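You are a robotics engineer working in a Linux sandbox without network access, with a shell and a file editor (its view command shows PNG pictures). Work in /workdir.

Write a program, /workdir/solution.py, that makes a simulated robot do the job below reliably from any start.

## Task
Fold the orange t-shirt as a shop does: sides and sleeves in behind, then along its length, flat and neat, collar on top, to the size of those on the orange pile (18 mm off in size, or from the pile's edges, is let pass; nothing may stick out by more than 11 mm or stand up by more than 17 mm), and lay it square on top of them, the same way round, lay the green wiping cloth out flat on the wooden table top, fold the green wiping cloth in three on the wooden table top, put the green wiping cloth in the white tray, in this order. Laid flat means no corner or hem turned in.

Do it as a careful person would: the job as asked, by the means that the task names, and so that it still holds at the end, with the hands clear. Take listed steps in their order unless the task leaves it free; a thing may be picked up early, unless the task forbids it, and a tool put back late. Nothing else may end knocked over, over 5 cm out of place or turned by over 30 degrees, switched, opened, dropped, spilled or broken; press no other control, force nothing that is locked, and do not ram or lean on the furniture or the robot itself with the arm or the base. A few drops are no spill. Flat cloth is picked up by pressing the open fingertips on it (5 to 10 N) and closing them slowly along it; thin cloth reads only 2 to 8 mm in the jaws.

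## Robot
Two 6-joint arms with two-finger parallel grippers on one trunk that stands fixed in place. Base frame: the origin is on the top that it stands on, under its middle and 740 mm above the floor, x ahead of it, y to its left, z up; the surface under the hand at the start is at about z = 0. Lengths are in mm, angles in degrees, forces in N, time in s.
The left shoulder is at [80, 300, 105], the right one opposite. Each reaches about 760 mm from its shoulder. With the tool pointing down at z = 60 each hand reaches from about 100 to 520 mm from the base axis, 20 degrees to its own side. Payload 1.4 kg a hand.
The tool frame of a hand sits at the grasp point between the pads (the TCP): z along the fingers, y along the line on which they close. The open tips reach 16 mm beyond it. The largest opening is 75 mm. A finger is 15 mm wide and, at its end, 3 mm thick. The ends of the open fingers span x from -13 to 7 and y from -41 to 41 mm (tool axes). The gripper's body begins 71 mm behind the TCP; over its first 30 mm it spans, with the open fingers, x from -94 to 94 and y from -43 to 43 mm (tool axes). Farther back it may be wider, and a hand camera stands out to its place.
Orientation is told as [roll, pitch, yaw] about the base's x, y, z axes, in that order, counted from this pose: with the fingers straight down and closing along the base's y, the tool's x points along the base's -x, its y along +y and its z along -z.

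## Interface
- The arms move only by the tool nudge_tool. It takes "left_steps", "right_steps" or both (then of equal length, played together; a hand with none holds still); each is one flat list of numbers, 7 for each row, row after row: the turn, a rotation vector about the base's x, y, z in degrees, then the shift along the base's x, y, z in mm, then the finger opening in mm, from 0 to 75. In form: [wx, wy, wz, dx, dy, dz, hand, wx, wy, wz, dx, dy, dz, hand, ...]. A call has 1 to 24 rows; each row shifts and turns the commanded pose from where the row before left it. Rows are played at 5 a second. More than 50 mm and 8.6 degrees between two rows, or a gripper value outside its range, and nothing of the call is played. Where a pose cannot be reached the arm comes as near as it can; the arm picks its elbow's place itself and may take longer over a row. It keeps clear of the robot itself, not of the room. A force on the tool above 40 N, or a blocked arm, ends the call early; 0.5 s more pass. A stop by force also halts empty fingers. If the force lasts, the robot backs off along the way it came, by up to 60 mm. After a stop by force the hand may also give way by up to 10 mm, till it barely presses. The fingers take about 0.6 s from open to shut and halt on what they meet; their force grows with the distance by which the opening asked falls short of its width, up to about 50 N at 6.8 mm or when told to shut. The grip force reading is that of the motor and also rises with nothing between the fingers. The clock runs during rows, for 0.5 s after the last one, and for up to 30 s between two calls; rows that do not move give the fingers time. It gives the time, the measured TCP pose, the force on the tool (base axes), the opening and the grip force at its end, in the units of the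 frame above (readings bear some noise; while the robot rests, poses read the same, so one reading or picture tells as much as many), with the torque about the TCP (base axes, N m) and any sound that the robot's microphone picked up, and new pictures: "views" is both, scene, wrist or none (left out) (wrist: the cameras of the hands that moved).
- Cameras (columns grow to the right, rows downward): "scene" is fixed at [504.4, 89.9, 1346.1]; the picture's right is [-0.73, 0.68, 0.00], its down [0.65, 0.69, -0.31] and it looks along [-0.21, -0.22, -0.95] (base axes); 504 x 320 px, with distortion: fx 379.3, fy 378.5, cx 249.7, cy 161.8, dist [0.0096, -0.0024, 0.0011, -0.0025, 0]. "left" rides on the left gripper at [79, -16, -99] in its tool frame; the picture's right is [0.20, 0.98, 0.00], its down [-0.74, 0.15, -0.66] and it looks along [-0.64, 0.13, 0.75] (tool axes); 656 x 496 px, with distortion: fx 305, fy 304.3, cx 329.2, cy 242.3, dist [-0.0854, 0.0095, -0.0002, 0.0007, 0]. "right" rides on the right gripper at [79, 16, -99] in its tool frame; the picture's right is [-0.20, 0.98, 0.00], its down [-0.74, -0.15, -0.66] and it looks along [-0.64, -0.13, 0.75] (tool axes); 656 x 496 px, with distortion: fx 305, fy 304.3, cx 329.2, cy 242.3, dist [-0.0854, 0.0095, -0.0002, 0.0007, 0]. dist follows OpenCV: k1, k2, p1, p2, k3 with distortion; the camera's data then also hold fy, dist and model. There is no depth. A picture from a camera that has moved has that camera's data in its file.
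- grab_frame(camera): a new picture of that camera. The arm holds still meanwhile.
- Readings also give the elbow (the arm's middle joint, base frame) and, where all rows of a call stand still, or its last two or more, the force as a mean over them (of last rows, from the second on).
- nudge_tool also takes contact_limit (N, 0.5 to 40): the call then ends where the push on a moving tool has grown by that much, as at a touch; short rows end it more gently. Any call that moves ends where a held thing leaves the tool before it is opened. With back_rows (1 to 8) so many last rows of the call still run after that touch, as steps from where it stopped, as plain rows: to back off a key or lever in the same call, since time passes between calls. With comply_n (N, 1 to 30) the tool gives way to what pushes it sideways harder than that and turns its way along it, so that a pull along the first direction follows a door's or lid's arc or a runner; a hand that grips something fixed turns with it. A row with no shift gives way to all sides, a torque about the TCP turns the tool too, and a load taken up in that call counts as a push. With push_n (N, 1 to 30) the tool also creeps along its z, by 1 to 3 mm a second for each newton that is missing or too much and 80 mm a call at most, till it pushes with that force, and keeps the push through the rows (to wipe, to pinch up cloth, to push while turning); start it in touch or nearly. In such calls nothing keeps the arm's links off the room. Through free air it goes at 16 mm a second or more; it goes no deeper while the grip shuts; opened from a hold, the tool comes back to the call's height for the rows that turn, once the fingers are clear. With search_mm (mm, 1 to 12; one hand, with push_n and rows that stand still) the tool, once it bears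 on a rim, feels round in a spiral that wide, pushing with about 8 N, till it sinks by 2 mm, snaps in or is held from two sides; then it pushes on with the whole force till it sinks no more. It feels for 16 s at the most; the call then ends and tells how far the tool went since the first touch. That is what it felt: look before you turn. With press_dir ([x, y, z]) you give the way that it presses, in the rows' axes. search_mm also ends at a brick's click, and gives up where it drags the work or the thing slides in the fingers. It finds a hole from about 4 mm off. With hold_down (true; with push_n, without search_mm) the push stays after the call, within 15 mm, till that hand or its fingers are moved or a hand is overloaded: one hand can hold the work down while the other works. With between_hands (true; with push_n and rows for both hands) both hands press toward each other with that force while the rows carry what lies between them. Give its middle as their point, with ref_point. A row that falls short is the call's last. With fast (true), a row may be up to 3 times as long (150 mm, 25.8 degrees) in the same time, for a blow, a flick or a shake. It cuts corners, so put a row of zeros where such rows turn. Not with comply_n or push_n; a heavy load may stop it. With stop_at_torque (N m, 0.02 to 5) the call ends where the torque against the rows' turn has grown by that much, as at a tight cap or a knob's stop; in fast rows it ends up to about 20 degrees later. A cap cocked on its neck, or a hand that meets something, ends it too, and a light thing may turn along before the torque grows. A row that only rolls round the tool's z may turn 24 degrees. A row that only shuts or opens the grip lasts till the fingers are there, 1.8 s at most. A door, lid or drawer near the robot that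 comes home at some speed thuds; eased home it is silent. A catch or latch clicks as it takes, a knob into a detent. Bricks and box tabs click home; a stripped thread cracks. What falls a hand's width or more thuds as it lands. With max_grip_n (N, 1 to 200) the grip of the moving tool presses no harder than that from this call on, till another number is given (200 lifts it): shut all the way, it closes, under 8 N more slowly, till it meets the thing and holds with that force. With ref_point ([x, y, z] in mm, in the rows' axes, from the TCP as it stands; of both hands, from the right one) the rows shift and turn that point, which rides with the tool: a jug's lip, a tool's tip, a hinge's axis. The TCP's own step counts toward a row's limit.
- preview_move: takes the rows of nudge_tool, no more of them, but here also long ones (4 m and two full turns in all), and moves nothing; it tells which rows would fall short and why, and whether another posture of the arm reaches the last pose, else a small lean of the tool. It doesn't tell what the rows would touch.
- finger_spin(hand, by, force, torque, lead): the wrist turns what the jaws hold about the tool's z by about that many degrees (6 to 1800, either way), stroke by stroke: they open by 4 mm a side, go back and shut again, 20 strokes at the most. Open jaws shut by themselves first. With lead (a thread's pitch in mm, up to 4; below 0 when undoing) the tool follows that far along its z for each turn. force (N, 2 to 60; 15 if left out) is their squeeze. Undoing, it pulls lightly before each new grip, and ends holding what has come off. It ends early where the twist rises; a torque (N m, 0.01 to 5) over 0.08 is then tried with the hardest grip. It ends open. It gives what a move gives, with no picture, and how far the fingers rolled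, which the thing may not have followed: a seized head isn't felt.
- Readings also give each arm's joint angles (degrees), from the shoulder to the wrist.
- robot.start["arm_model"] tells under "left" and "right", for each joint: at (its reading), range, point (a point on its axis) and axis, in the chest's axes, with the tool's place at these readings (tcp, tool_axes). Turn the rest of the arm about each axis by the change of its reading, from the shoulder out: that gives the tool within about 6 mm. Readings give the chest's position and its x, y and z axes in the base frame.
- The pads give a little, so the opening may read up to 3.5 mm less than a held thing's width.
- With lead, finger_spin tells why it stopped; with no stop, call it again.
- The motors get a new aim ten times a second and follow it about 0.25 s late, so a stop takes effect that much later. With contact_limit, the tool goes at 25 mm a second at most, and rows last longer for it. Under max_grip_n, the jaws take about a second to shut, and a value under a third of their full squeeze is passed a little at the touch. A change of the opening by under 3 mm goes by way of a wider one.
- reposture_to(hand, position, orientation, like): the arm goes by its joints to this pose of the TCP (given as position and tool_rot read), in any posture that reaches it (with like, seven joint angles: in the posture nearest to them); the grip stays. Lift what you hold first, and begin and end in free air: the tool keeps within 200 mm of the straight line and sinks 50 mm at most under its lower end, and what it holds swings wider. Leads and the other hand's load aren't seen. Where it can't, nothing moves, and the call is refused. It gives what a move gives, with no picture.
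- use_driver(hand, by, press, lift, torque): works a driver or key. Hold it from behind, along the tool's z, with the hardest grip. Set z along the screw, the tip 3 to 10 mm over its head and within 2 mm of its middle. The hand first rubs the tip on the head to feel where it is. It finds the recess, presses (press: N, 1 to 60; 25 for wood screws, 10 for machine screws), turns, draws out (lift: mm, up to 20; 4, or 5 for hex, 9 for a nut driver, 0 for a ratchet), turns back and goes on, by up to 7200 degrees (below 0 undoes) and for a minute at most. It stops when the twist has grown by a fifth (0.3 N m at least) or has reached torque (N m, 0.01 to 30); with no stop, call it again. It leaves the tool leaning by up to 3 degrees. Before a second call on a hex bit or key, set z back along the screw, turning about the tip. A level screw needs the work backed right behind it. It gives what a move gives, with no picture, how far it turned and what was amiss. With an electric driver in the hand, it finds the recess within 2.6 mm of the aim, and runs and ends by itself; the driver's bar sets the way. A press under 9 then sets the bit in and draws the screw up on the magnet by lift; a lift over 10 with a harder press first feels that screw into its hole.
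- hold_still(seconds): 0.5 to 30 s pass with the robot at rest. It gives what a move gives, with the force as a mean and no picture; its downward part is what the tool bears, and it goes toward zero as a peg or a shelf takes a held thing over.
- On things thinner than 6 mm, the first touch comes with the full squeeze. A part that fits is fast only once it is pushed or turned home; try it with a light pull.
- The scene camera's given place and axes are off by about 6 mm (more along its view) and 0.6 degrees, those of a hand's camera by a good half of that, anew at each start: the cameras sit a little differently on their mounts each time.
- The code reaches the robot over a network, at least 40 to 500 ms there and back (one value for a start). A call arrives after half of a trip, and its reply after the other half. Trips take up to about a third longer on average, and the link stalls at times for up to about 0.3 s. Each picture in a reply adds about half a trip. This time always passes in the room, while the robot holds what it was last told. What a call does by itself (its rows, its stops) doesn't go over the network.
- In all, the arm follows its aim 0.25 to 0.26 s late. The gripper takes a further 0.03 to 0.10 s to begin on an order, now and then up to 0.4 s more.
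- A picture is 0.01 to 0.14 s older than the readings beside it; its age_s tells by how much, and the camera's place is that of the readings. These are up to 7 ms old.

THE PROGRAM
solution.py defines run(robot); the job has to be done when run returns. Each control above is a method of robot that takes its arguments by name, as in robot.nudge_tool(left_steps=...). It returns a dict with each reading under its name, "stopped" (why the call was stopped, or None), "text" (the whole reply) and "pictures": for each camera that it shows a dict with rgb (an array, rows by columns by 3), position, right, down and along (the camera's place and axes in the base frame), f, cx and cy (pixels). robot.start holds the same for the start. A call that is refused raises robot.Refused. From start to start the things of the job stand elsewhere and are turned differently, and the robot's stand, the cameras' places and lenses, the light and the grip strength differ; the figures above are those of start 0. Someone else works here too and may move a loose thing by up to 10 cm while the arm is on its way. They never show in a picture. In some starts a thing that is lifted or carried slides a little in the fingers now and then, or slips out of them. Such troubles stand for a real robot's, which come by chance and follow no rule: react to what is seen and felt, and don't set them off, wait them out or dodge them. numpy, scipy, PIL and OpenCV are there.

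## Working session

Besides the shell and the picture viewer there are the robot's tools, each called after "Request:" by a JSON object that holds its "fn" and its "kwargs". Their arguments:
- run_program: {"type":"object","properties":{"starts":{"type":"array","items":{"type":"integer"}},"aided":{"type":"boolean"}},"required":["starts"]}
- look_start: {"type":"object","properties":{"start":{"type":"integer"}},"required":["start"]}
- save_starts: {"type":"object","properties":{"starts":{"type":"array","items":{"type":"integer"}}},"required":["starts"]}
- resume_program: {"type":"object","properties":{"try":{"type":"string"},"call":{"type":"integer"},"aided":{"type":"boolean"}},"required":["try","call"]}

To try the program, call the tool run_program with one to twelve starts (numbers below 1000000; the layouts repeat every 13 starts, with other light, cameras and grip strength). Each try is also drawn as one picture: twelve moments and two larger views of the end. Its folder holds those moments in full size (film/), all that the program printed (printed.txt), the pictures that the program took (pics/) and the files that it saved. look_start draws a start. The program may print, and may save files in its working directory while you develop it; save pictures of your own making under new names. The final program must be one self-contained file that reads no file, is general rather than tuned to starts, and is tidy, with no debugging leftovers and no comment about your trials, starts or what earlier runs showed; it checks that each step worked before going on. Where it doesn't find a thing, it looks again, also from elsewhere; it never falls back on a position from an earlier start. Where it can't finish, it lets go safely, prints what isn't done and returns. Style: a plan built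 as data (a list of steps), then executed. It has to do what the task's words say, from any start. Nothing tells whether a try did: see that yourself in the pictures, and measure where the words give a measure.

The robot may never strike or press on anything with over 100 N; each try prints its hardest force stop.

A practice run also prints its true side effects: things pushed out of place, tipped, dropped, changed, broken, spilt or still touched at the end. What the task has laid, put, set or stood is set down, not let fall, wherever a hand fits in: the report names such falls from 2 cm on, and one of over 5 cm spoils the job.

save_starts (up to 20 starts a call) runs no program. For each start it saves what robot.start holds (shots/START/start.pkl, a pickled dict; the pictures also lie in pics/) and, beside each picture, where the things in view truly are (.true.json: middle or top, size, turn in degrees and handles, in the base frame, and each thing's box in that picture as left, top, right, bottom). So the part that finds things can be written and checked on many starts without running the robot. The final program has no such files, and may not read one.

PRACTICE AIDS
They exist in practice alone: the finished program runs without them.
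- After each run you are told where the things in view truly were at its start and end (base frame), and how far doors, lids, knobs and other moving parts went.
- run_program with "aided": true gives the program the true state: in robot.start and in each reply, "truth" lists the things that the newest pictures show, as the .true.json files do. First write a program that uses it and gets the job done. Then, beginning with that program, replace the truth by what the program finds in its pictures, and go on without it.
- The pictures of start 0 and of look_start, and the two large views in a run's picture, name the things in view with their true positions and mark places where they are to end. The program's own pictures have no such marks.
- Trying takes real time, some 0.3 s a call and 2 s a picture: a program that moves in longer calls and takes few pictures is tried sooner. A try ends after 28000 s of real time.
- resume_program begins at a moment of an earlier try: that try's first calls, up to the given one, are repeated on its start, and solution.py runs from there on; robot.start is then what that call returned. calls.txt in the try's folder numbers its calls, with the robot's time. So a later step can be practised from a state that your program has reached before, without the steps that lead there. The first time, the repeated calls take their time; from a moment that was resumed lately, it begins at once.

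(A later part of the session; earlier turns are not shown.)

```bash
cd /workdir; sed -n 28,130p src/e_hand.py; cat src/dev.py
```

```text
        found = finder(picture)
        if found is not None:
            return found
        log("not found", what)  #dev
    raise Setback(what + " is not in sight")


def edge_near(points, xy, normal):
    """The point next to xy on the edge that faces `normal`; None if the points show no edge there."""
    frame = Frame(xy, normal)
    local = frame.local(points)
    near = local[(np.abs(local[:, 1]) < 14) & (np.abs(local[:, 0]) < 30), 0]
    return frame.place(np.median(near), 0) if len(near) >= 5 else None


class Touch(NamedTuple):
    """How to pinch a kind of cloth.

    The outer finger starts `outside` the edge. The hand rolls, by up to `scoop` degrees, so that the inner finger is `thickness`
    above the outer one. It presses down with `force`, and inward with `lead` against the outer finger's friction. A good hold
    reads `least` or more.
    """

    outside: float
    thickness: float
    scoop: float
    force: float = 6.0
    lead: float = 0.0
    least: float = HELD


class Grip:
    """A pinch: the inner finger rests `bite` inside an edge point, and the outer one comes to it against `normal`."""

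    def __init__(self, edge, normal, bite, heading, touch):
        self.edge, self.normal, self.bite, self.heading, self.touch = np.array(edge), normal, bite, heading, touch
        self.planned, self.view, self.within = self.edge, np.zeros(2), 260.0
        self.pose, self.shift, self.least_lean = None, None, 0

    @property
    def span(self):
        return min(self.bite + self.touch.outside, 74)

    @property
    def jaws(self):
        """Where the jaws meet, on the map."""
        return self.edge - self.bite * along(self.normal)

    def deepen(self):
        self.bite += 4

    def locate(self, sighting, patch):
        """The edge point as a close look shows it, if it does."""
        return edge_near(sighting.cast(patch.level)[0], self.edge, self.normal)


class SideGrip(Grip):
    """A grip on the edge of an oblong that lies on that hand's side; the hand is turned by `skew` from the oblong's heading."""

    def __init__(self, patch, frame, u, side, bite, touch, skew=0.0):
        sign = HANDED[side]
        self.outward = frame.heading + 90 * sign
        super().__init__(frame.place(u, sign * side_of(patch, frame, u, sign)), self.outward + skew, bite, frame.heading + skew, touch)

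    def locate(self, sighting, patch):
        return edge_near(sighting.cast(patch.level)[0], self.edge, self.outward)


class CornerGrip(SideGrip):
    """A side grip that lies `back` from the oblong's near end, which is at u; the hand looks at it from nearer that end."""

    def __init__(self, patch, frame, u, side, back, bite, touch, skew=0.0):
        super().__init__(patch, frame, u + max(back, 45), side, bite, touch, skew)
        self.ahead, self.back = frame.axes[0], back
        self.planned = self.edge = self.edge - max(45 - back, 0) * self.ahead
        self.view, self.within = -max(back - 25, 0) * self.ahead, 160.0

    def locate(self, sighting, patch):
        points = sighting.cast(patch.level)[0]
        edge = edge_near(points, self.edge + 12 * self.ahead, self.outward)
        if edge is None:
            return None
        end = edge_near(points, edge - 24 * along(self.outward) - (self.back + 12) * self.ahead, heading_of(-self.ahead))
        return edge + (-12 if end is None else (end - edge) @ self.ahead + self.back) * self.ahead


class MiddleGrip(Grip):
    """A grip with both fingers on the cloth."""

    def locate(self, sighting, patch):
        return self.edge


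class TipGrip(Grip):
    """A grip on a tip that points toward `pointing`: the inner finger rests as near it as leaves `margin` of cloth all round."""

    def __init__(self, patch, xy, pointing, normal, heading, touch, margin):
        super().__init__(xy, normal, 0.0, heading, touch)
        self.tip, self.pointing, self.margin = xy, pointing, margin
        self.edge = self.place_on(patch)

    def deepen(self):
        self.tip, self.margin = self.tip - 7 * along(self.pointing), self.margin + 5


# ---- development helpers
import pickle, time, os
from PIL import Image
class Spy:
    def __init__(self, robot):
        self._r=robot; self.start=robot.start; self.Refused=robot.Refused; self.log=[]; self.rig=None; self.t0=time.time(); self.n=0
    def __getattr__(self,name):
        f=getattr(self._r,name)
        def g(**kw):
            if PHASE[0]=='green' and time.time()-self.t0>BUDGET[0]: raise TimeUp()
            t=time.time(); r=f(**kw); self.n+=1
            e={k:v for k,v in r.items() if k not in ('pictures',)}
            e['name']=name; e['kw']=kw; e['wall']=time.time()-t; e['n']=self.n
            e['pictures']={c:{k:v for k,v in p.items() if k!='rgb'} for c,p in r.get('pictures',{}).items()}
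            if self.rig: e['aim']={s:(p.tip.copy(),p.tool.copy(),p.opening) for s,p in self.rig.aim.items()}
            self.log.append(e); pickle.dump(self.log,open('log.pkl','wb'))
            return r
        return g
LOG=open('log.txt','a')
def log(*a): print(*a,file=LOG,flush=True)
def begin(robot):
    np.set_printoptions(precision=1,suppress=True,linewidth=200)
    spy=Spy(robot); rig=Rig(spy); spy.rig=rig
    if robot.start['clock']>0:
        for s in SIDES:
            if robot.start[s+'_gripper_force']>10: rig.aim[s].opening=0.0
    return rig
def show(rig,tag,sides=SIDES):
    out=f"{rig.robot.n:3d} {tag:8s} t={rig.reply['clock']:.1f}"
    for s in sides:
        m=rig.read(s); a=rig.aim[s]
        out+=f" |{s[0]} {m.tip} err{m.tip-a.tip} rot{turn_between(a.tool,m.tool)} F{np.array(rig.reply[s+'_force'])} w{rig.reply[s+'_grip_width']}"
    log(out,rig.reply['stopped'] or '',*[l for l in rig.reply['text'].splitlines() if 'out of reach' in l])
def truth(rig,name='orange t-shirt'):
    for t in rig.reply.get('truth',[]):
        if t['name']==name: return t
TOP=Grid((-50,760),(450,-760)[::-1],1.5)
def snap(rig,tag,cam='scene',z=2):
    return rig.look(cam)
def save_top(rig,c,tag,z=2):
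    Image.fromarray(TOP.draw(c,c.rgb,z,cv2.INTER_CUBIC)).save(f'top_{rig.robot.n:03d}_{tag}.png')

def which(robot):
    import glob
    p=robot.start['pictures']['scene']['position']
    return int(min(CAMS,key=lambda k:np.linalg.norm(np.array(CAMS[k])-p)))
CAMS={0: [504.4, 89.9, 1346.1], 1: [657.8, 113.0, 1298.2], 2: [538.9, 39.7, 1346.7], 3: [221.1, 33.4, 1367.3], 4: [371.0, 203.2, 1333.9], 5: [231.8, 300.6, 1301.3], 6: [-83.5, 68.6, 1317.0], 7: [182.2, 162.7, 1345.7], 8: [295.8, 113.9, 1351.2], 9: [238.7, -38.4, 1376.9], 10: [242.8, -23.6, 1384.8], 11: [586.4, 89.8, 1326.5], 12: [473.3, -31.8, 1370.1], 13: [461.3, 89.8, 1353.7], 14: [414.0, 115.2, 1352.2], 15: [185.5, 184.8, 1338.6], 16: [258.2, -22.1, 1375.0], 17: [376.7, 205.4, 1329.9], 18: [323.6, 127.8, 1357.2], 19: [261.7, 149.4, 1353.6], 20: [201.1, 102.3, 1362.0], 21: [164.5, 70.5, 1359.2], 22: [216.5, 106.3, 1353.1], 23: [347.6, 185.0, 1341.0], 24: [416.5, 158.6, 1342.9], 25: [482.9, 178.9, 1326.6], 26: [125.7, 239.5, 1317.8], 27: [359.0, 260.8, 1313.8], 28: [257.8, 142.1, 1353.8], 29: [18.8, 227.9, 1297.1], 30: [507.2, 139.2, 1332.9], 31: [293.5, 139.6, 1355.1], 32: [393.2, 206.7, 1331.2], 33: [217.7, 83.1, 1367.0], 34: [246.1, 135.0, 1347.4], 35: [255.8, 132.2, 1347.1], 36: [252.5, 170.5, 1347.2], 37: [257.2, -9.7, 1384.2], 38: [331.2, 185.3, 1342.0], 39: [373.1, 159.1, 1347.9]}

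def wrist(rig,side,tag):
    c=rig.look(side); Image.fromarray(c.rgb).save(f'w_{rig.robot.n:03d}_{tag}.png'); return c
def report(rig,c):
    save_top(rig,c,'s',3)
    for name in (['orange t-shirt'] if PHASE[0]=='shirt' else ['green wiping cloth']):
        T=truth(rig,name)
        if T: log('TRUTH',rig.robot.n,rig.reply['clock'],{k:v for k,v in T.items() if k in('centre','top_z','own_corners','neck','lies_open')})
PHASE=['shirt']; SEE=False; BUDGET=[1e9]
class TimeUp(Exception): pass
def inspect_pile(rig,job):
    F=job.pile.frame; [wrist(rig,s,'freed') for s in SIDES]
    rig.park({'right':-40})
    rig.travel({'left':rig.pose('left',F.place(-60,0),230,None,75,lean=30)}); c=wrist(rig,'left','piletop')
    rig.travel({'left':rig.pose('left',F.place(-170,60),100,None,75,lean=30)})
    rig.travel({'left':Pose(at_height(F.place(-130,30),120),tool_axes(-10,55),75)}); wrist(rig,'left','pilenear')
    rig.travel({'right':rig.pose('right',F.place(-40,-200),120,60,75)})
    rig.travel({'right':rig.tilted('right',F.place(-20,-170),30,tool_axes(70,30),75)}); wrist(rig,'right','pileside')
    rig.travel({'right':rig.pose('right',F.place(-60,-250),120,40,75)})
def inspect_tray(rig,job):
    rig.park({'right':-40}); rig.travel({'left':rig.pose('left',job.tray.frame.place(30,0),170,-10,75,lean=20)}); wrist(rig,'left','tray')
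def profile(P,F,us=(40,100,170,250,330,410,465)):
    return [[int(round(side_of(P,F,u,sg))) for u in us] for sg in (1,-1)]
def clearance(p): return (p.tcp+HULL@p.tool.T)[:,2].min()
def dump(rig):
    s='right'; A=rig.pose(s,(420,-250),3,0,60)
    rig.travel({s:A.shifted(30*UP)}); rig.move({s:[rig.pressing(s,A,6),rig.pressing(s,A.shifted(.1*UP,0),6)]},grip_speed=80)
    rig.travel({s:rig.pose(s,(560,-250),380,None,0)}); rig.travel({s:rig.pose(s,(800,-290),230,None,0)}); rig.move({s:[rig.aim[s].shifted(UP,60)]},grip_speed=200)
    rig.travel({s:rig.pose(s,(500,-300),200,None,60)})
def untray(rig,job):
    s='left'; A=rig.pose(s,rig.offsets.to_arm(s,job.tray.frame.place(20,-40)),8,0,60)
    rig.travel({s:A.shifted(60*UP)}); rig.move({s:[rig.pressing(s,A,6),rig.pressing(s,A.shifted(.1*UP,0),6)]},grip_speed=80)
    rig.travel({s:rig.pose(s,A.tip[:2]+[40,0],330,None,0)}); rig.travel({s:rig.pose(s,(330,-200),300,None,0)}); rig.move({s:[rig.pose(s,(330,-200),40,None,0)]})
    let_go(rig,{s:90}); job.tray=None; job.green_at=job.mat.origin
def vary(plan,name,**kw):
    return [s._replace(act=partial(s.act,**kw)) if getattr(s.act,'func',s.act).__name__==name else s for s in plan]
def seeing(act):
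    def f(*a,**k):
        global SEE
        SEE=True
        try: return act(*a,**k)
        finally: SEE=False
    f.__name__=getattr(act,'func',act).__name__; return f
def greens(rig,job,plan,variants=({},)):
    PHASE[0]='green'; base=dict(G)
    try:
        for k in range(20):
            G.update(base); G.update(variants[k%len(variants)]); log('ROUND',k,variants[k%len(variants)])
            left=execute(plan,rig,job); log('LEFT',[s.aim for s in left],'wall',round(time.time()-rig.robot.t0)); put_down(rig)
            if os.path.exists('/tmp/mock/log.txt') and os.getcwd()=='/tmp/mock': break
            job.lays=[]; job.smoothings=0
    except TimeUp: log('TIMEUP')
```

```bash
cd /workdir; grep -n -A4 "def contact" old/src_026/c_rig.py; sed -n 60,165p src/a_kin.py; cat /tmp/an/cz.py; python3 /tmp/an/cz.py 026 0 2 22 32 2>&1 | cut -c1-260 | head -40
```

```text
168:    def contact(self, side, xy):
169-        """What the tip's height reads when it touches the table; the arm sags as it stretches."""
170-        return 2 + 6 * (np.linalg.norm(np.asarray(xy)[:2] - self.arms[side].base[:2]) / 600) ** 2
171-
172-    def droop(self, pose):
class Arm:
    """Closed-form model of one arm. Poses are those of the point between the fingertips."""

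    JOINTS = (0, 1, 3, 4, 5, 6)
    STIFFNESS = np.array([80.0, 80.0, 80.0, 10.0, 10.0, 10.0])

    def __init__(self, side, start):
        model = start["arm_model"][side]
        points = np.array(model["point"]) + np.array(start["chest position"])
        axes = np.array(model["tool_axes"]).T
        self.mirror = np.diag([1.0, -1.0 if side == "left" else 1.0, 1.0])
        self.base = np.array([points[0][0], points[0][1], points[1][2]])
        self.offset = np.linalg.norm(points[1][:2] - points[0][:2])
        self.upper = np.linalg.norm(points[3] - points[1])
        self.fore = np.linalg.norm(points[4] - points[3])
        fore = points[4] - points[3]
        self.crook = model["at"][1] + model["at"][3] - math.degrees(math.atan2(np.hypot(*fore[:2]), fore[2]))
        wrist = points[6] + axes[:, 2] * ((points[5] - points[6]) @ axes[:, 2])
        self.link = np.linalg.norm(wrist - points[4])
        tcp = np.array(model["tcp"]) + np.array(start["chest position"])
        self.hand = axes.T @ (tcp - wrist) * [1, 0, 1] + TIP
        self.limits = np.array([model["range"][j] for j in self.JOINTS], float)

    def frames(self, q):
        """Points on the six joint axes, the axes, the tip and the tool's axes."""
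        a1, a2, a3, a4, a5, a6 = np.radians(q)
        out = np.array([math.cos(a1), math.sin(a1), 0.0])
        across = np.array([-math.sin(a1), math.cos(a1), 0.0])
        ray = lambda angle: math.sin(angle) * out + math.cos(angle) * UP
        shoulder = self.offset * out
        elbow = shoulder + self.upper * ray(a2)
        knuckle = elbow + self.fore * ray(a2 + a3 - math.radians(self.crook))
        wrist = knuckle + self.link * ray(a2 + a3 + a4)
        z = math.sin(a5) * ray(a2 + a3 + a4) + math.cos(a5) * across
        hinge = ray(a2 + a3 + a4 + math.pi / 2)
        x = math.cos(a6) * hinge + math.sin(a6) * np.cross(z, hinge)
        m = self.mirror
        tool = np.column_stack([m @ x, np.cross(m @ z, m @ x), m @ z])
        points = np.array([0 * UP, shoulder, elbow, knuckle, wrist, wrist]) @ m + self.base
        axes = np.array([UP, across, across, across, hinge, z]) @ m * m[1, 1]
        return points, axes, points[4] + tool @ self.hand, tool

    def solve(self, tip, tool):
        """Joint angles for a pose, and the margin (degrees, or mm of stretch) that the first five joints have left."""
        m = self.mirror
        wrist = m @ (tip - tool @ self.hand - self.base)
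        x, z = m @ tool[:, 0], m @ tool[:, 2]
        a1 = math.atan2(wrist[1], wrist[0])
        out = np.array([math.cos(a1), math.sin(a1), 0.0])
        across = np.array([-math.sin(a1), math.cos(a1), 0.0])
        pitch = math.atan2(z @ out, z[2]) % (2 * math.pi)
        a5 = math.acos(np.clip(z @ across, -1, 1))
        hinge = math.cos(pitch) * out - math.sin(pitch) * UP
        a6 = math.atan2(x @ np.cross(z, hinge), x @ hinge)
        r = wrist @ out - self.link * math.sin(pitch) - self.offset
        h = wrist[2] - self.link * math.cos(pitch)
        span = math.hypot(r, h)
        bend = math.acos(np.clip((span ** 2 - self.upper ** 2 - self.fore ** 2) / (2 * self.upper * self.fore), -1, 1))
        a2 = math.atan2(r, h) - math.atan2(self.fore * math.sin(bend), self.upper + self.fore * math.cos(bend))
        a3 = bend + math.radians(self.crook)
        q = np.degrees([a1, a2, a3, pitch - a2 - a3, a5, a6])
        room = np.minimum(q - self.limits[:, 0], self.limits[:, 1] - q)
        return q, min(room[:5].min(), self.upper + self.fore - span)

    def jacobian(self, q):
        points, axes, tip, _ = self.frames(q)
        return np.vstack([np.cross(axes, tip - points).T / 1000, axes.T])

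    def pushing(self, tip, tool, force):
        """The pose to command so that the soft joints, held at the given pose, push with `force`."""
        q, _ = self.solve(tip, tool)
        torque = self.jacobian(q)[:3].T @ force
        return self.frames(q + np.degrees(torque / self.STIFFNESS))[2:]

    def easy_lean(self, tip, heading, roll=0.0, least=0.0, most=90.0, margin=8.0):
        """The smallest lean from `least` on at which the pose is reached with a margin, else the best one."""
        leans = np.arange(least, most + 0.1, 2.0)
        margins = np.array([self.solve(tip, tool_axes(heading, lean, roll))[1] for lean in leans])
        return leans[np.argmax(np.minimum(margins, margin))]

    def eased(self, tip, tool, margin=6.0):
        """The tool's axes, tilted away from the shoulder no more than the arm needs to get there."""
        hand, ray, best, most = unit(tool @ self.hand), unit(tip - self.base), tool, -math.inf
        for tilt in np.arange(0, math.degrees(math.acos(min(hand @ ray, 1))) + 1, 1.5):
            tilted = turn(np.cross(hand, ray), tilt) @ tool
            if tilt and (tip - tilted @ self.hand - self.base)[:2] @ unit(ray[:2]) < 60:
                break
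            room = self.solve(tip, tilted)[1]
            if room >= margin:
                return tilted
            if room > most:
                best, most = tilted, room
        return best

    def nearest(self, tip, tool, margin=2.5):
        """The pose itself if it is within reach, else one close to it that is."""
        tool = self.eased(tip, tool, margin)
        q, room = self.solve(tip, tool)
        low, high = self.limits[:, 0] + margin, self.limits[:, 1] - margin
        if room >= margin and low[5] <= q[5] <= high[5]:
            return tip, tool
        low[2] = self.crook + 11
        return self.frames(np.clip(q, low, high))[2:]

    def outward(self, point):
        return heading_of(np.asarray(point)[:2] - self.base[:2])
import re,sys,numpy as np
run=sys.argv[1]
for s in sys.argv[2:]:
    D={'l':[],'r':[]}; ph=0
    for l in open(f'/workdir/runs/{run}_start{s}/log.txt'):
        if l.startswith('ROUND'): ph=1
        if ' shut  ' in l:
            for m in re.finditer(r'\|([lr]) \[([^]]*)\] err\[([^]]*)\] rot\[[^]]*\] F\[([^]]*)\] w([\d.]+)',l):
                p=np.array(m.group(2).split(),float); F=np.array(m.group(4).split(),float); e=np.array(m.group(3).split(),float)
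                r=np.hypot(p[0]-60,p[1]-(300 if m.group(1)=='l' else -300))
                D[m.group(1)].append((r,p[2],F[2],ph,float(m.group(5)),e[2]))
    for k,v in D.items():
        v=np.array(v); A=np.c_[np.ones(len(v)),(v[:,0]/600)**2]; res=v[:,1]-(2+6*A[:,1])
        sh=v[v[:,3]==0]
        g=v[:,3]==1
        print(s,k,'green res mean %.1f sd %.1f'%(res[g].mean(),res[g].std()),'F %.1f'%v[g,2].mean(),'miss %d/%d'%((v[g,4]<1.4).sum(),g.sum()),'| shirt',' '.join('%d:%.0f'%(a[0],a[1]-2-6*(a[0]/600)**2) for a in sh), '| bins',[round(res[g&(v[:,0]>a)&(v[:,0]<=b)].mean()) if (g&(v[:,0]>a)&(v[:,0]<=b)).any() else None for a,b in ((0,300),(300,420),(420,520),(520,570),(570,800))])
0 l green res mean 8.9 sd 3.6 F 8.8 miss 0/16 | shirt 504:8 536:10 547:10 | bins [3, None, 6, 8, 13]
0 r green res mean -3.0 sd 3.3 F 4.4 miss 0/19 | shirt 415:-3 314:-1 209:-0 353:-1 | bins [-1, -4, None, None, None]
2 l green res mean 9.0 sd 3.9 F 9.1 miss 0/14 | shirt 545:7 522:9 | bins [None, None, 5, 7, 13]
2 r green res mean -5.1 sd 3.4 F 4.3 miss 3/24 | shirt 408:-3 344:-0 212:1 342:-5 | bins [-3, -5, -7, -11, -10]
22 l green res mean 7.4 sd 3.5 F 8.5 miss 0/15 | shirt 524:9 521:13 | bins [3, None, 5, 8, 12]
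22 r green res mean -3.0 sd 3.5 F 4.2 miss 1/18 | shirt 377:-2 306:-1 181:-0 340:-2 | bins [-2, -4, -8, None, None]
32 l green res mean -4.1 sd 1.6 F 5.9 miss 5/12 | shirt 507:-6 483:-7 488:-9 472:-3 494:-7 480:-5 503:-8 | bins [None, None, -4, -4, -5]
32 r green res mean -1.2 sd 2.0 F 6.9 miss 2/16 | shirt 420:-2 356:-2 224:-1 345:0 357:1 344:2 361:-1 354:1 373:-1 | bins [0, -2, -1, None, -1]
```

```bash
cd /workdir; grep -nE "reach|slid|oblong 0.(67|33)" runs/026_start22/log.txt | cut -c1-220 | head -24; grep -E "^reg" runs/026_start22/log.txt | cut -c1-150 | head; for s in 0 2 22 14 16; do echo == $s; grep -A12 "STEP fold the shirt along" runs/026_start$s/log.txt | grep -E "shut" | cut -c1-260; grep -B1 -A3 "^hem" runs/026_start$s/log.txt | cut -c1-260 | head -8; done
```

```text
40:STEP bring the shirt within reach of both hands call 32 t 44.5
41: 34 slid     t=51.3 |r [526.6 -80.5  57.7] err[ 2.  -2.6 -3.7] rot[-0.4  0.4 -0.5] F[3.8 2.1 1.1] w0.0 
70: 61 slid     t=106.2 |r [ 537.6 -132.    57. ] err[ 2.7 -3.1 -4.2] rot[-0.8  0.6 -0.4] F[-3.6 -2.7 -1.2] w0.0 
227:oblong 0.67 30 [-10.3 -20.2] 4 384 253 [125.8   5.9  12.9   8.4   2.4]
244:oblong 0.67 30 [ 55.2 -25.6] 5 240 253 [20.4  5.6 11.7  8.   3.4]
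245:oblong 0.67 30 [ 55.2 -25.6] 5 240 253 [20.4  5.6 11.7  8.   3.4]
246:reach 701 374
247:oblong 0.67 30 [ 55.2 -25.6] 5 240 253 [20.4  5.6 11.7  8.   3.4]
248:STEP bring the green cloth's far end within reach call 223 t 354.4
249:225 slid     t=360.0 |r [ 242.8 -234.6   55.5] err[-2.4 -3.  -2.2] rot[0.  0.6 0.2] F[ 0.2 -0.6  0.1] w0.0 
251:oblong 0.67 30 [-92.1  10.8] -5 246 251 [12.1  3.5 12.4  6.5  3.8]
252:reach 609 202
253:oblong 0.67 30 [-92.1  10.8] -5 246 251 [12.1  3.5 12.4  6.5  3.8]
254:STEP bring the green cloth's far end within reach call 227 t 362.0
255:229 slid     t=367.5 |r [ 241.7 -235.7   54.6] err[-3.4  0.7 -3.1] rot[-0.2  0.6  0.2] F[-1.   0.  -1.6] w0.0 
257:oblong 0.67 30 [-97.7  12.4] -5 249 250 [ 8.9  3.  12.4  9.   3.6]
258:reach 606 195
259:oblong 0.67 30 [-97.7  12.4] -5 249 250 [ 8.9  3.  12.4  9.   3.6]
260:STEP bring the green cloth's far end within reach call 231 t 369.6
261:233 slid     t=375.0 |r [ 243.8 -237.1   54.5] err[-1.4 -0.5 -3.2] rot[-0.1  0.8 -0.1] F[-0.5  0.4 -0.5] w0.0 
263:oblong 0.67 30 [-97.9  12.5] -5 250 250 [ 8.4  3.  13.4  9.8  3.5]
264:reach 606 195
265:oblong 0.67 30 [-97.9  12.5] -5 250 250 [ 8.4  3.  13.4  9.8  3.5]
266:STEP bring the green cloth's far end within reach call 235 t 377.1
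reg right [315.3 -27.7  47. ] pred [0. 0.] 18 [-1.2 -6.8 -1.1 -1.6 -0.8  3.5] 1.0
reg right [ 308.8 -492.3   48.9] pred [-0.8 -4.7] 13 [  0.  -17.9  -0.3   1.   -1.9   2.2] 1.0
reg left [ 181.5 -184.3   51.6] pred [-0.6 -8.9] 11 [12.   3.1 -7.6 -7.7  1.6  1.1] 1.0
reg right [ 237.2 -352.5   49.7] pred [  0.5 -13.2] 6 [  5.6 -14.5   1.6   0.1   0.3   3.9] 1.0
== 0
 42 shut     t=58.9 |l [ 222.4 -177.7   13.8] err[ 0.6 -4.1 24.1] rot[-2.6 -0.2 -0.1] F[-1.8  4.6  6.2] w4.9 |r [ 269.1 -307.2    2.7] err[ 3.4 -4.9  6. ] rot[-0.5 -0.6 -0. ] F[ 2.  -2.3  5.2] w3.7 
 44 carry    t=64.9 |l [606.2 -67.8  66.6] err[-0.9 -0.3 12.9] rot[-1.  -0.5 -0.7] F[-0.4 -0.4  0.5] w3.0 |r [ 644.3 -216.4   61.4] err[-2.  -0.3  7.5] rot[ 0.5 -0.3  0.3] F[-1.1  0.2  0.1] w3.5 
hem {'left': 22.460682811945844, 'right': -11.260455456885722}
 47 carry    t=66.5 |l [652.6 -60.4  51.5] err[-5.  -5.3  3.1] rot[-0.2  0.4 -1.2] F[-4.5  2.2 -0.5] w3.0 |r [ 663.5 -212.1   41.4] err[-1.4  0.1 12.7] rot[ 0.2 -0.7  0.2] F[-2.1  0.4  0.3] w3.5 
 48 settled  t=67.4 |l [662.6 -57.2  53.2] err[-6.  -4.9  4.7] rot[-0.3  0.2 -0.9] F[-6.3  2.1  0. ] w3.0 |r [ 663.4 -211.5   36.9] err[-2.7  0.4  8.2] rot[ 0.2 -0.3  0.2] F[-4.1  0.9  0. ] w3.5 
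 49 free     t=69.4 |l [700.4 -47.4  95.6] err[-3.  -3.5 -7.6] rot[ 0.3  0.6 -0.5] F[ 3.6 -2.2  0.5] w29.9 |r [ 694.1 -227.4   69.5] err[ -2.8   3.2 -14.2] rot[0.  1.4 0.7] F[4.3 0.5 1.1] w30.0 
--
next [519.9 -98.3] 0.51 [ 654.4 -469.7]
hems [([116.0, -201.0], 24), ([244.0, -171.0], 11)]
== 2
 42 shut     t=60.4 |l [ 204.7 -225.8   13.8] err[-1.4 -3.9 26.5] rot[-2.4  0.3 -0.4] F[-1.4  3.1  4.6] w4.0 |r [ 269.7 -336.7    3.5] err[ 5.4 -4.4  7. ] rot[-0.7 -1.1 -0.1] F[ 2.  -2.7  5.8] w2.9 
 44 carry    t=66.8 |l [581.1 -96.6  64.4] err[-2.6 -9.  11.2] rot[-2.2 -0.6 -1.3] F[-3.1  1.5  0. ] w4.0 |r [ 635.  -217.6   56.1] err[-3.9  5.4  2.3] rot[0.7 0.5 1. ] F[ 1.3 -0.6  0.5] w3.2 
hem {'left': 97.0557032268199, 'right': -4.658656040556707}
 47 carry    t=68.5 |l [601.5 -88.4  58.8] err[-4.2 -7.3  5.8] rot[-1.  -0.3 -1.2] F[-3.8  2.1 -0.5] w4.0 |r [ 633.9 -218.6   48.4] err[-1.3  5.6 -5.5] rot[0.6 0.6 0.8] F[ 2.9  0.1 -0.6] w3.2 
hem {'left': 35.23950091851896, 'right': -0.06863083185129426}
 50 carry    t=70.1 |l [617.1 -82.8  53.7] err[-5.2 -6.6  1. ] rot[-0.4  0.5 -1.2] F[0.3 0.3 0.6] w4.0 |r [ 633.9 -218.7   48.4] err[-1.2  5.5 -5.5] rot[0.6 0.6 0.8] F[ 2.8  0.2 -0.1] w3.2 
 51 carry    t=71.3 |l [653.7 -76.4  45. ] err[ -1.7 -11.3  17.5] rot[-1.8 -1.3 -1.6] F[ 2.6 -1.6  1.6] w4.0 |r [ 660.1 -214.4   33. ] err[-2.9  1.7  4.3] rot[0.6 0.4 0.4] F[ 0.8 -0.5  0.7] w3.2 
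 52 settled  t=72.4 |l [665.1 -74.6  42.3] err[ -2.6 -13.4  14.8] rot[-1.9 -1.4 -1.5] F[ 0.1 -1.3  1.6] w4.0 |r [ 664.5 -214.    35.5] err[-0.6  1.5  6.8] rot[ 0.6 -0.3  0.3] F[2.3 1.2 1.1] w3.2 
--
== 22
 42 shut     t=62.5 |l [ 179.9 -210.5   15.9] err[ 0.6 -6.2 27.2] rot[-3.1  0.2 -0.3] F[-0.6  4.3  7. ] w4.1 |r [ 236.6 -339.9    2.1] err[ 3.3 -3.9  5.1] rot[-0.4 -0.6  0.1] F[ 2.2 -2.5  5.6] w4.0 
 44 carry    t=68.6 |l [557.7 -90.6  60.6] err[-5.8 -0.7  7.2] rot[-0.7  0.1 -0.9] F[-3.9  1.9  0.3] w3.6 |r [ 615.6 -230.1   58. ] err[-2.4  2.4  4.4] rot[0.3 0.4 0.5] F[-1.1 -0.1  0.1] w3.5 
hem {'left': 9.268641750749538, 'right': -20.07537124668022}
 47 carry    t=70.8 |l [598.2 -86.7  41.4] err[-4.2 -7.8 13.3] rot[-1.  -0.7 -1.2] F[ 0.9 -1.7  1.8] w3.6 |r [ 627.8 -230.2   34.1] err[-1.8 -0.1  5.6] rot[ 0.4 -0.5  0.4] F[ 0.4 -1.2  0.4] w3.5 
 48 settled  t=71.6 |l [611.  -81.7  38. ] err[-5.5 -7.  10. ] rot[-0.9 -0.5 -0.7] F[-3.1  1.3  0.6] w3.6 |r [ 627.8 -229.5   33.9] err[-3.6  0.1  5.4] rot[ 0.4 -0.4  0.4] F[-3.8  0.8 -1.3] w3.5 
 49 free     t=73.7 |l [645.4 -65.2  65.5] err[ -5.6  -0.5 -17.6] rot[ 1.1  1.6 -0.6] F[ 0.  -1.1 -0.6] w29.4 |r [ 660.9 -243.6   73.7] err[-2.   3.2 -9.8] rot[0.5 1.1 0.7] F[-1.1  0.3 -0.2] w29.9 
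--
next [ 527.4 -109.4] 0.56 [ 646.3 -458.9]
hems [([130.0, -147.0], 0), ([246.0, -142.0], 28)]
== 14
 42 shut     t=63.5 |l [ 207.4 -206.3   17. ] err[ 0.6 -4.4 28.7] rot[-2.8  0.  -0.2] F[-1.3  3.8  5.9] w4.2 |r [ 273.3 -338.3    3.5] err[ 2.7 -3.3  7.1] rot[-0.2 -0.6 -0.1] F[ 1.4 -2.5  7.6] w3.7 
 44 carry    t=69.8 |l [582.3 -78.8  59. ] err[-4.  -1.7  5.9] rot[-0.4  0.  -0.7] F[-3.7  2.   0.4] w2.4 |r [ 640.8 -226.7   63.2] err[-0.6  1.3  9.3] rot[ 0.2 -0.8  0.3] F[1.1 0.4 1. ] w3.6 
hem {'left': 5.314944019265454, 'right': -9.452806845752775}
 47 carry    t=72.2 |l [616.7 -73.6  38.2] err[-4.7 -7.5 10.1] rot[-1.  -0.8 -1.2] F[-3.   1.1  0.3] w2.4 |r [ 661.3 -222.3   34. ] err[0.1 0.2 5.3] rot[ 0.4 -0.2 -0.1] F[-1.5 -0.4  0.1] w3.6 
 48 settled  t=73.2 |l [635.7 -71.8  46.6] err[  0.  -10.1  18.5] rot[-1.7 -1.8 -0.8] F[-3.6  2.1  1.3] w2.4 |r [ 661.3 -221.8   34. ] err[0.3 0.7 5.3] rot[ 0.4 -0.2 -0.1] F[-1.3  0.7  0.3] w3.6 
 49 settled  t=74.3 |l [633.1 -70.5  31.6] err[ 1.  -7.7  3.5] rot[-1.  -0.7 -0.8] F[ 2.  -1.6  2.6] w2.4 |r [ 661.2 -221.8   34.1] err[0.4 0.8 5.4] rot[ 0.4 -0.2 -0.1] F[-0.1 -0.1  0.7] w3.6 
== 16
 42 shut     t=63.8 |l [ 206.5 -170.5    9.6] err[-0.7 -4.8 19.3] rot[-2.5 -0.1 -0.4] F[-1.9  3.   3.8] w3.5 |r [ 235.7 -334.1    2.4] err[ 2.2 -3.3  5.4] rot[-0.2 -0.  -0.1] F[ 0.5 -2.3  4.7] w2.5 
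 44 carry    t=69.9 |l [571.9 -88.   61.1] err[-1.3 -1.5  7.3] rot[-0.5  0.2 -0.3] F[-2.6  2.9 -0.1] w3.4 |r [ 614.2 -249.7   63. ] err[-2.4  0.3  9.4] rot[ 0.2 -0.1  0.8] F[-3.5 -0.2  0.1] w2.4 
hem {'left': -10.430067970251287, 'right': -7.651840246844017}
 47 carry    t=71.7 |l [590.3 -87.7  39.2] err[-2.5 -5.3 10.4] rot[-0.6 -0.2 -0.8] F[ 1.4 -1.4  0.9] w3.5 |r [ 636.8 -245.8   36.5] err[-1.8 -0.5  8. ] rot[ 0.7 -0.4  0.5] F[ 0.2 -0.3  0.7] w2.4 
 48 settled  t=72.6 |l [598.9 -84.9  35.2] err[-3.6 -4.5  6.4] rot[-0.3 -0.1 -0.5] F[-3.6  1.9 -1.2] w3.3 |r [ 637.8 -245.1   36.1] err[-2.5 -0.2  7.6] rot[ 0.6 -0.6  0.5] F[-3.7  0.5 -1.2] w2.4 
 49 free     t=74.6 |l [636.1 -73.9  63. ] err[ -1.5  -1.  -20.8] rot[ 1.1  1.5 -0.4] F[-1.   0.1 -1. ] w30.5 |r [ 667.7 -261.6   67.4] err[ -2.8   3.  -16.1] rot[0.5 1.8 0.8] F[ 2.2 -0.7 -0.7] w30.2 
--
next [ 530.8 -133.2] 0.58 [ 636.9 -494.2]
hems [([133.0, -161.0], 15), ([277.0, -189.0], 1)]
```

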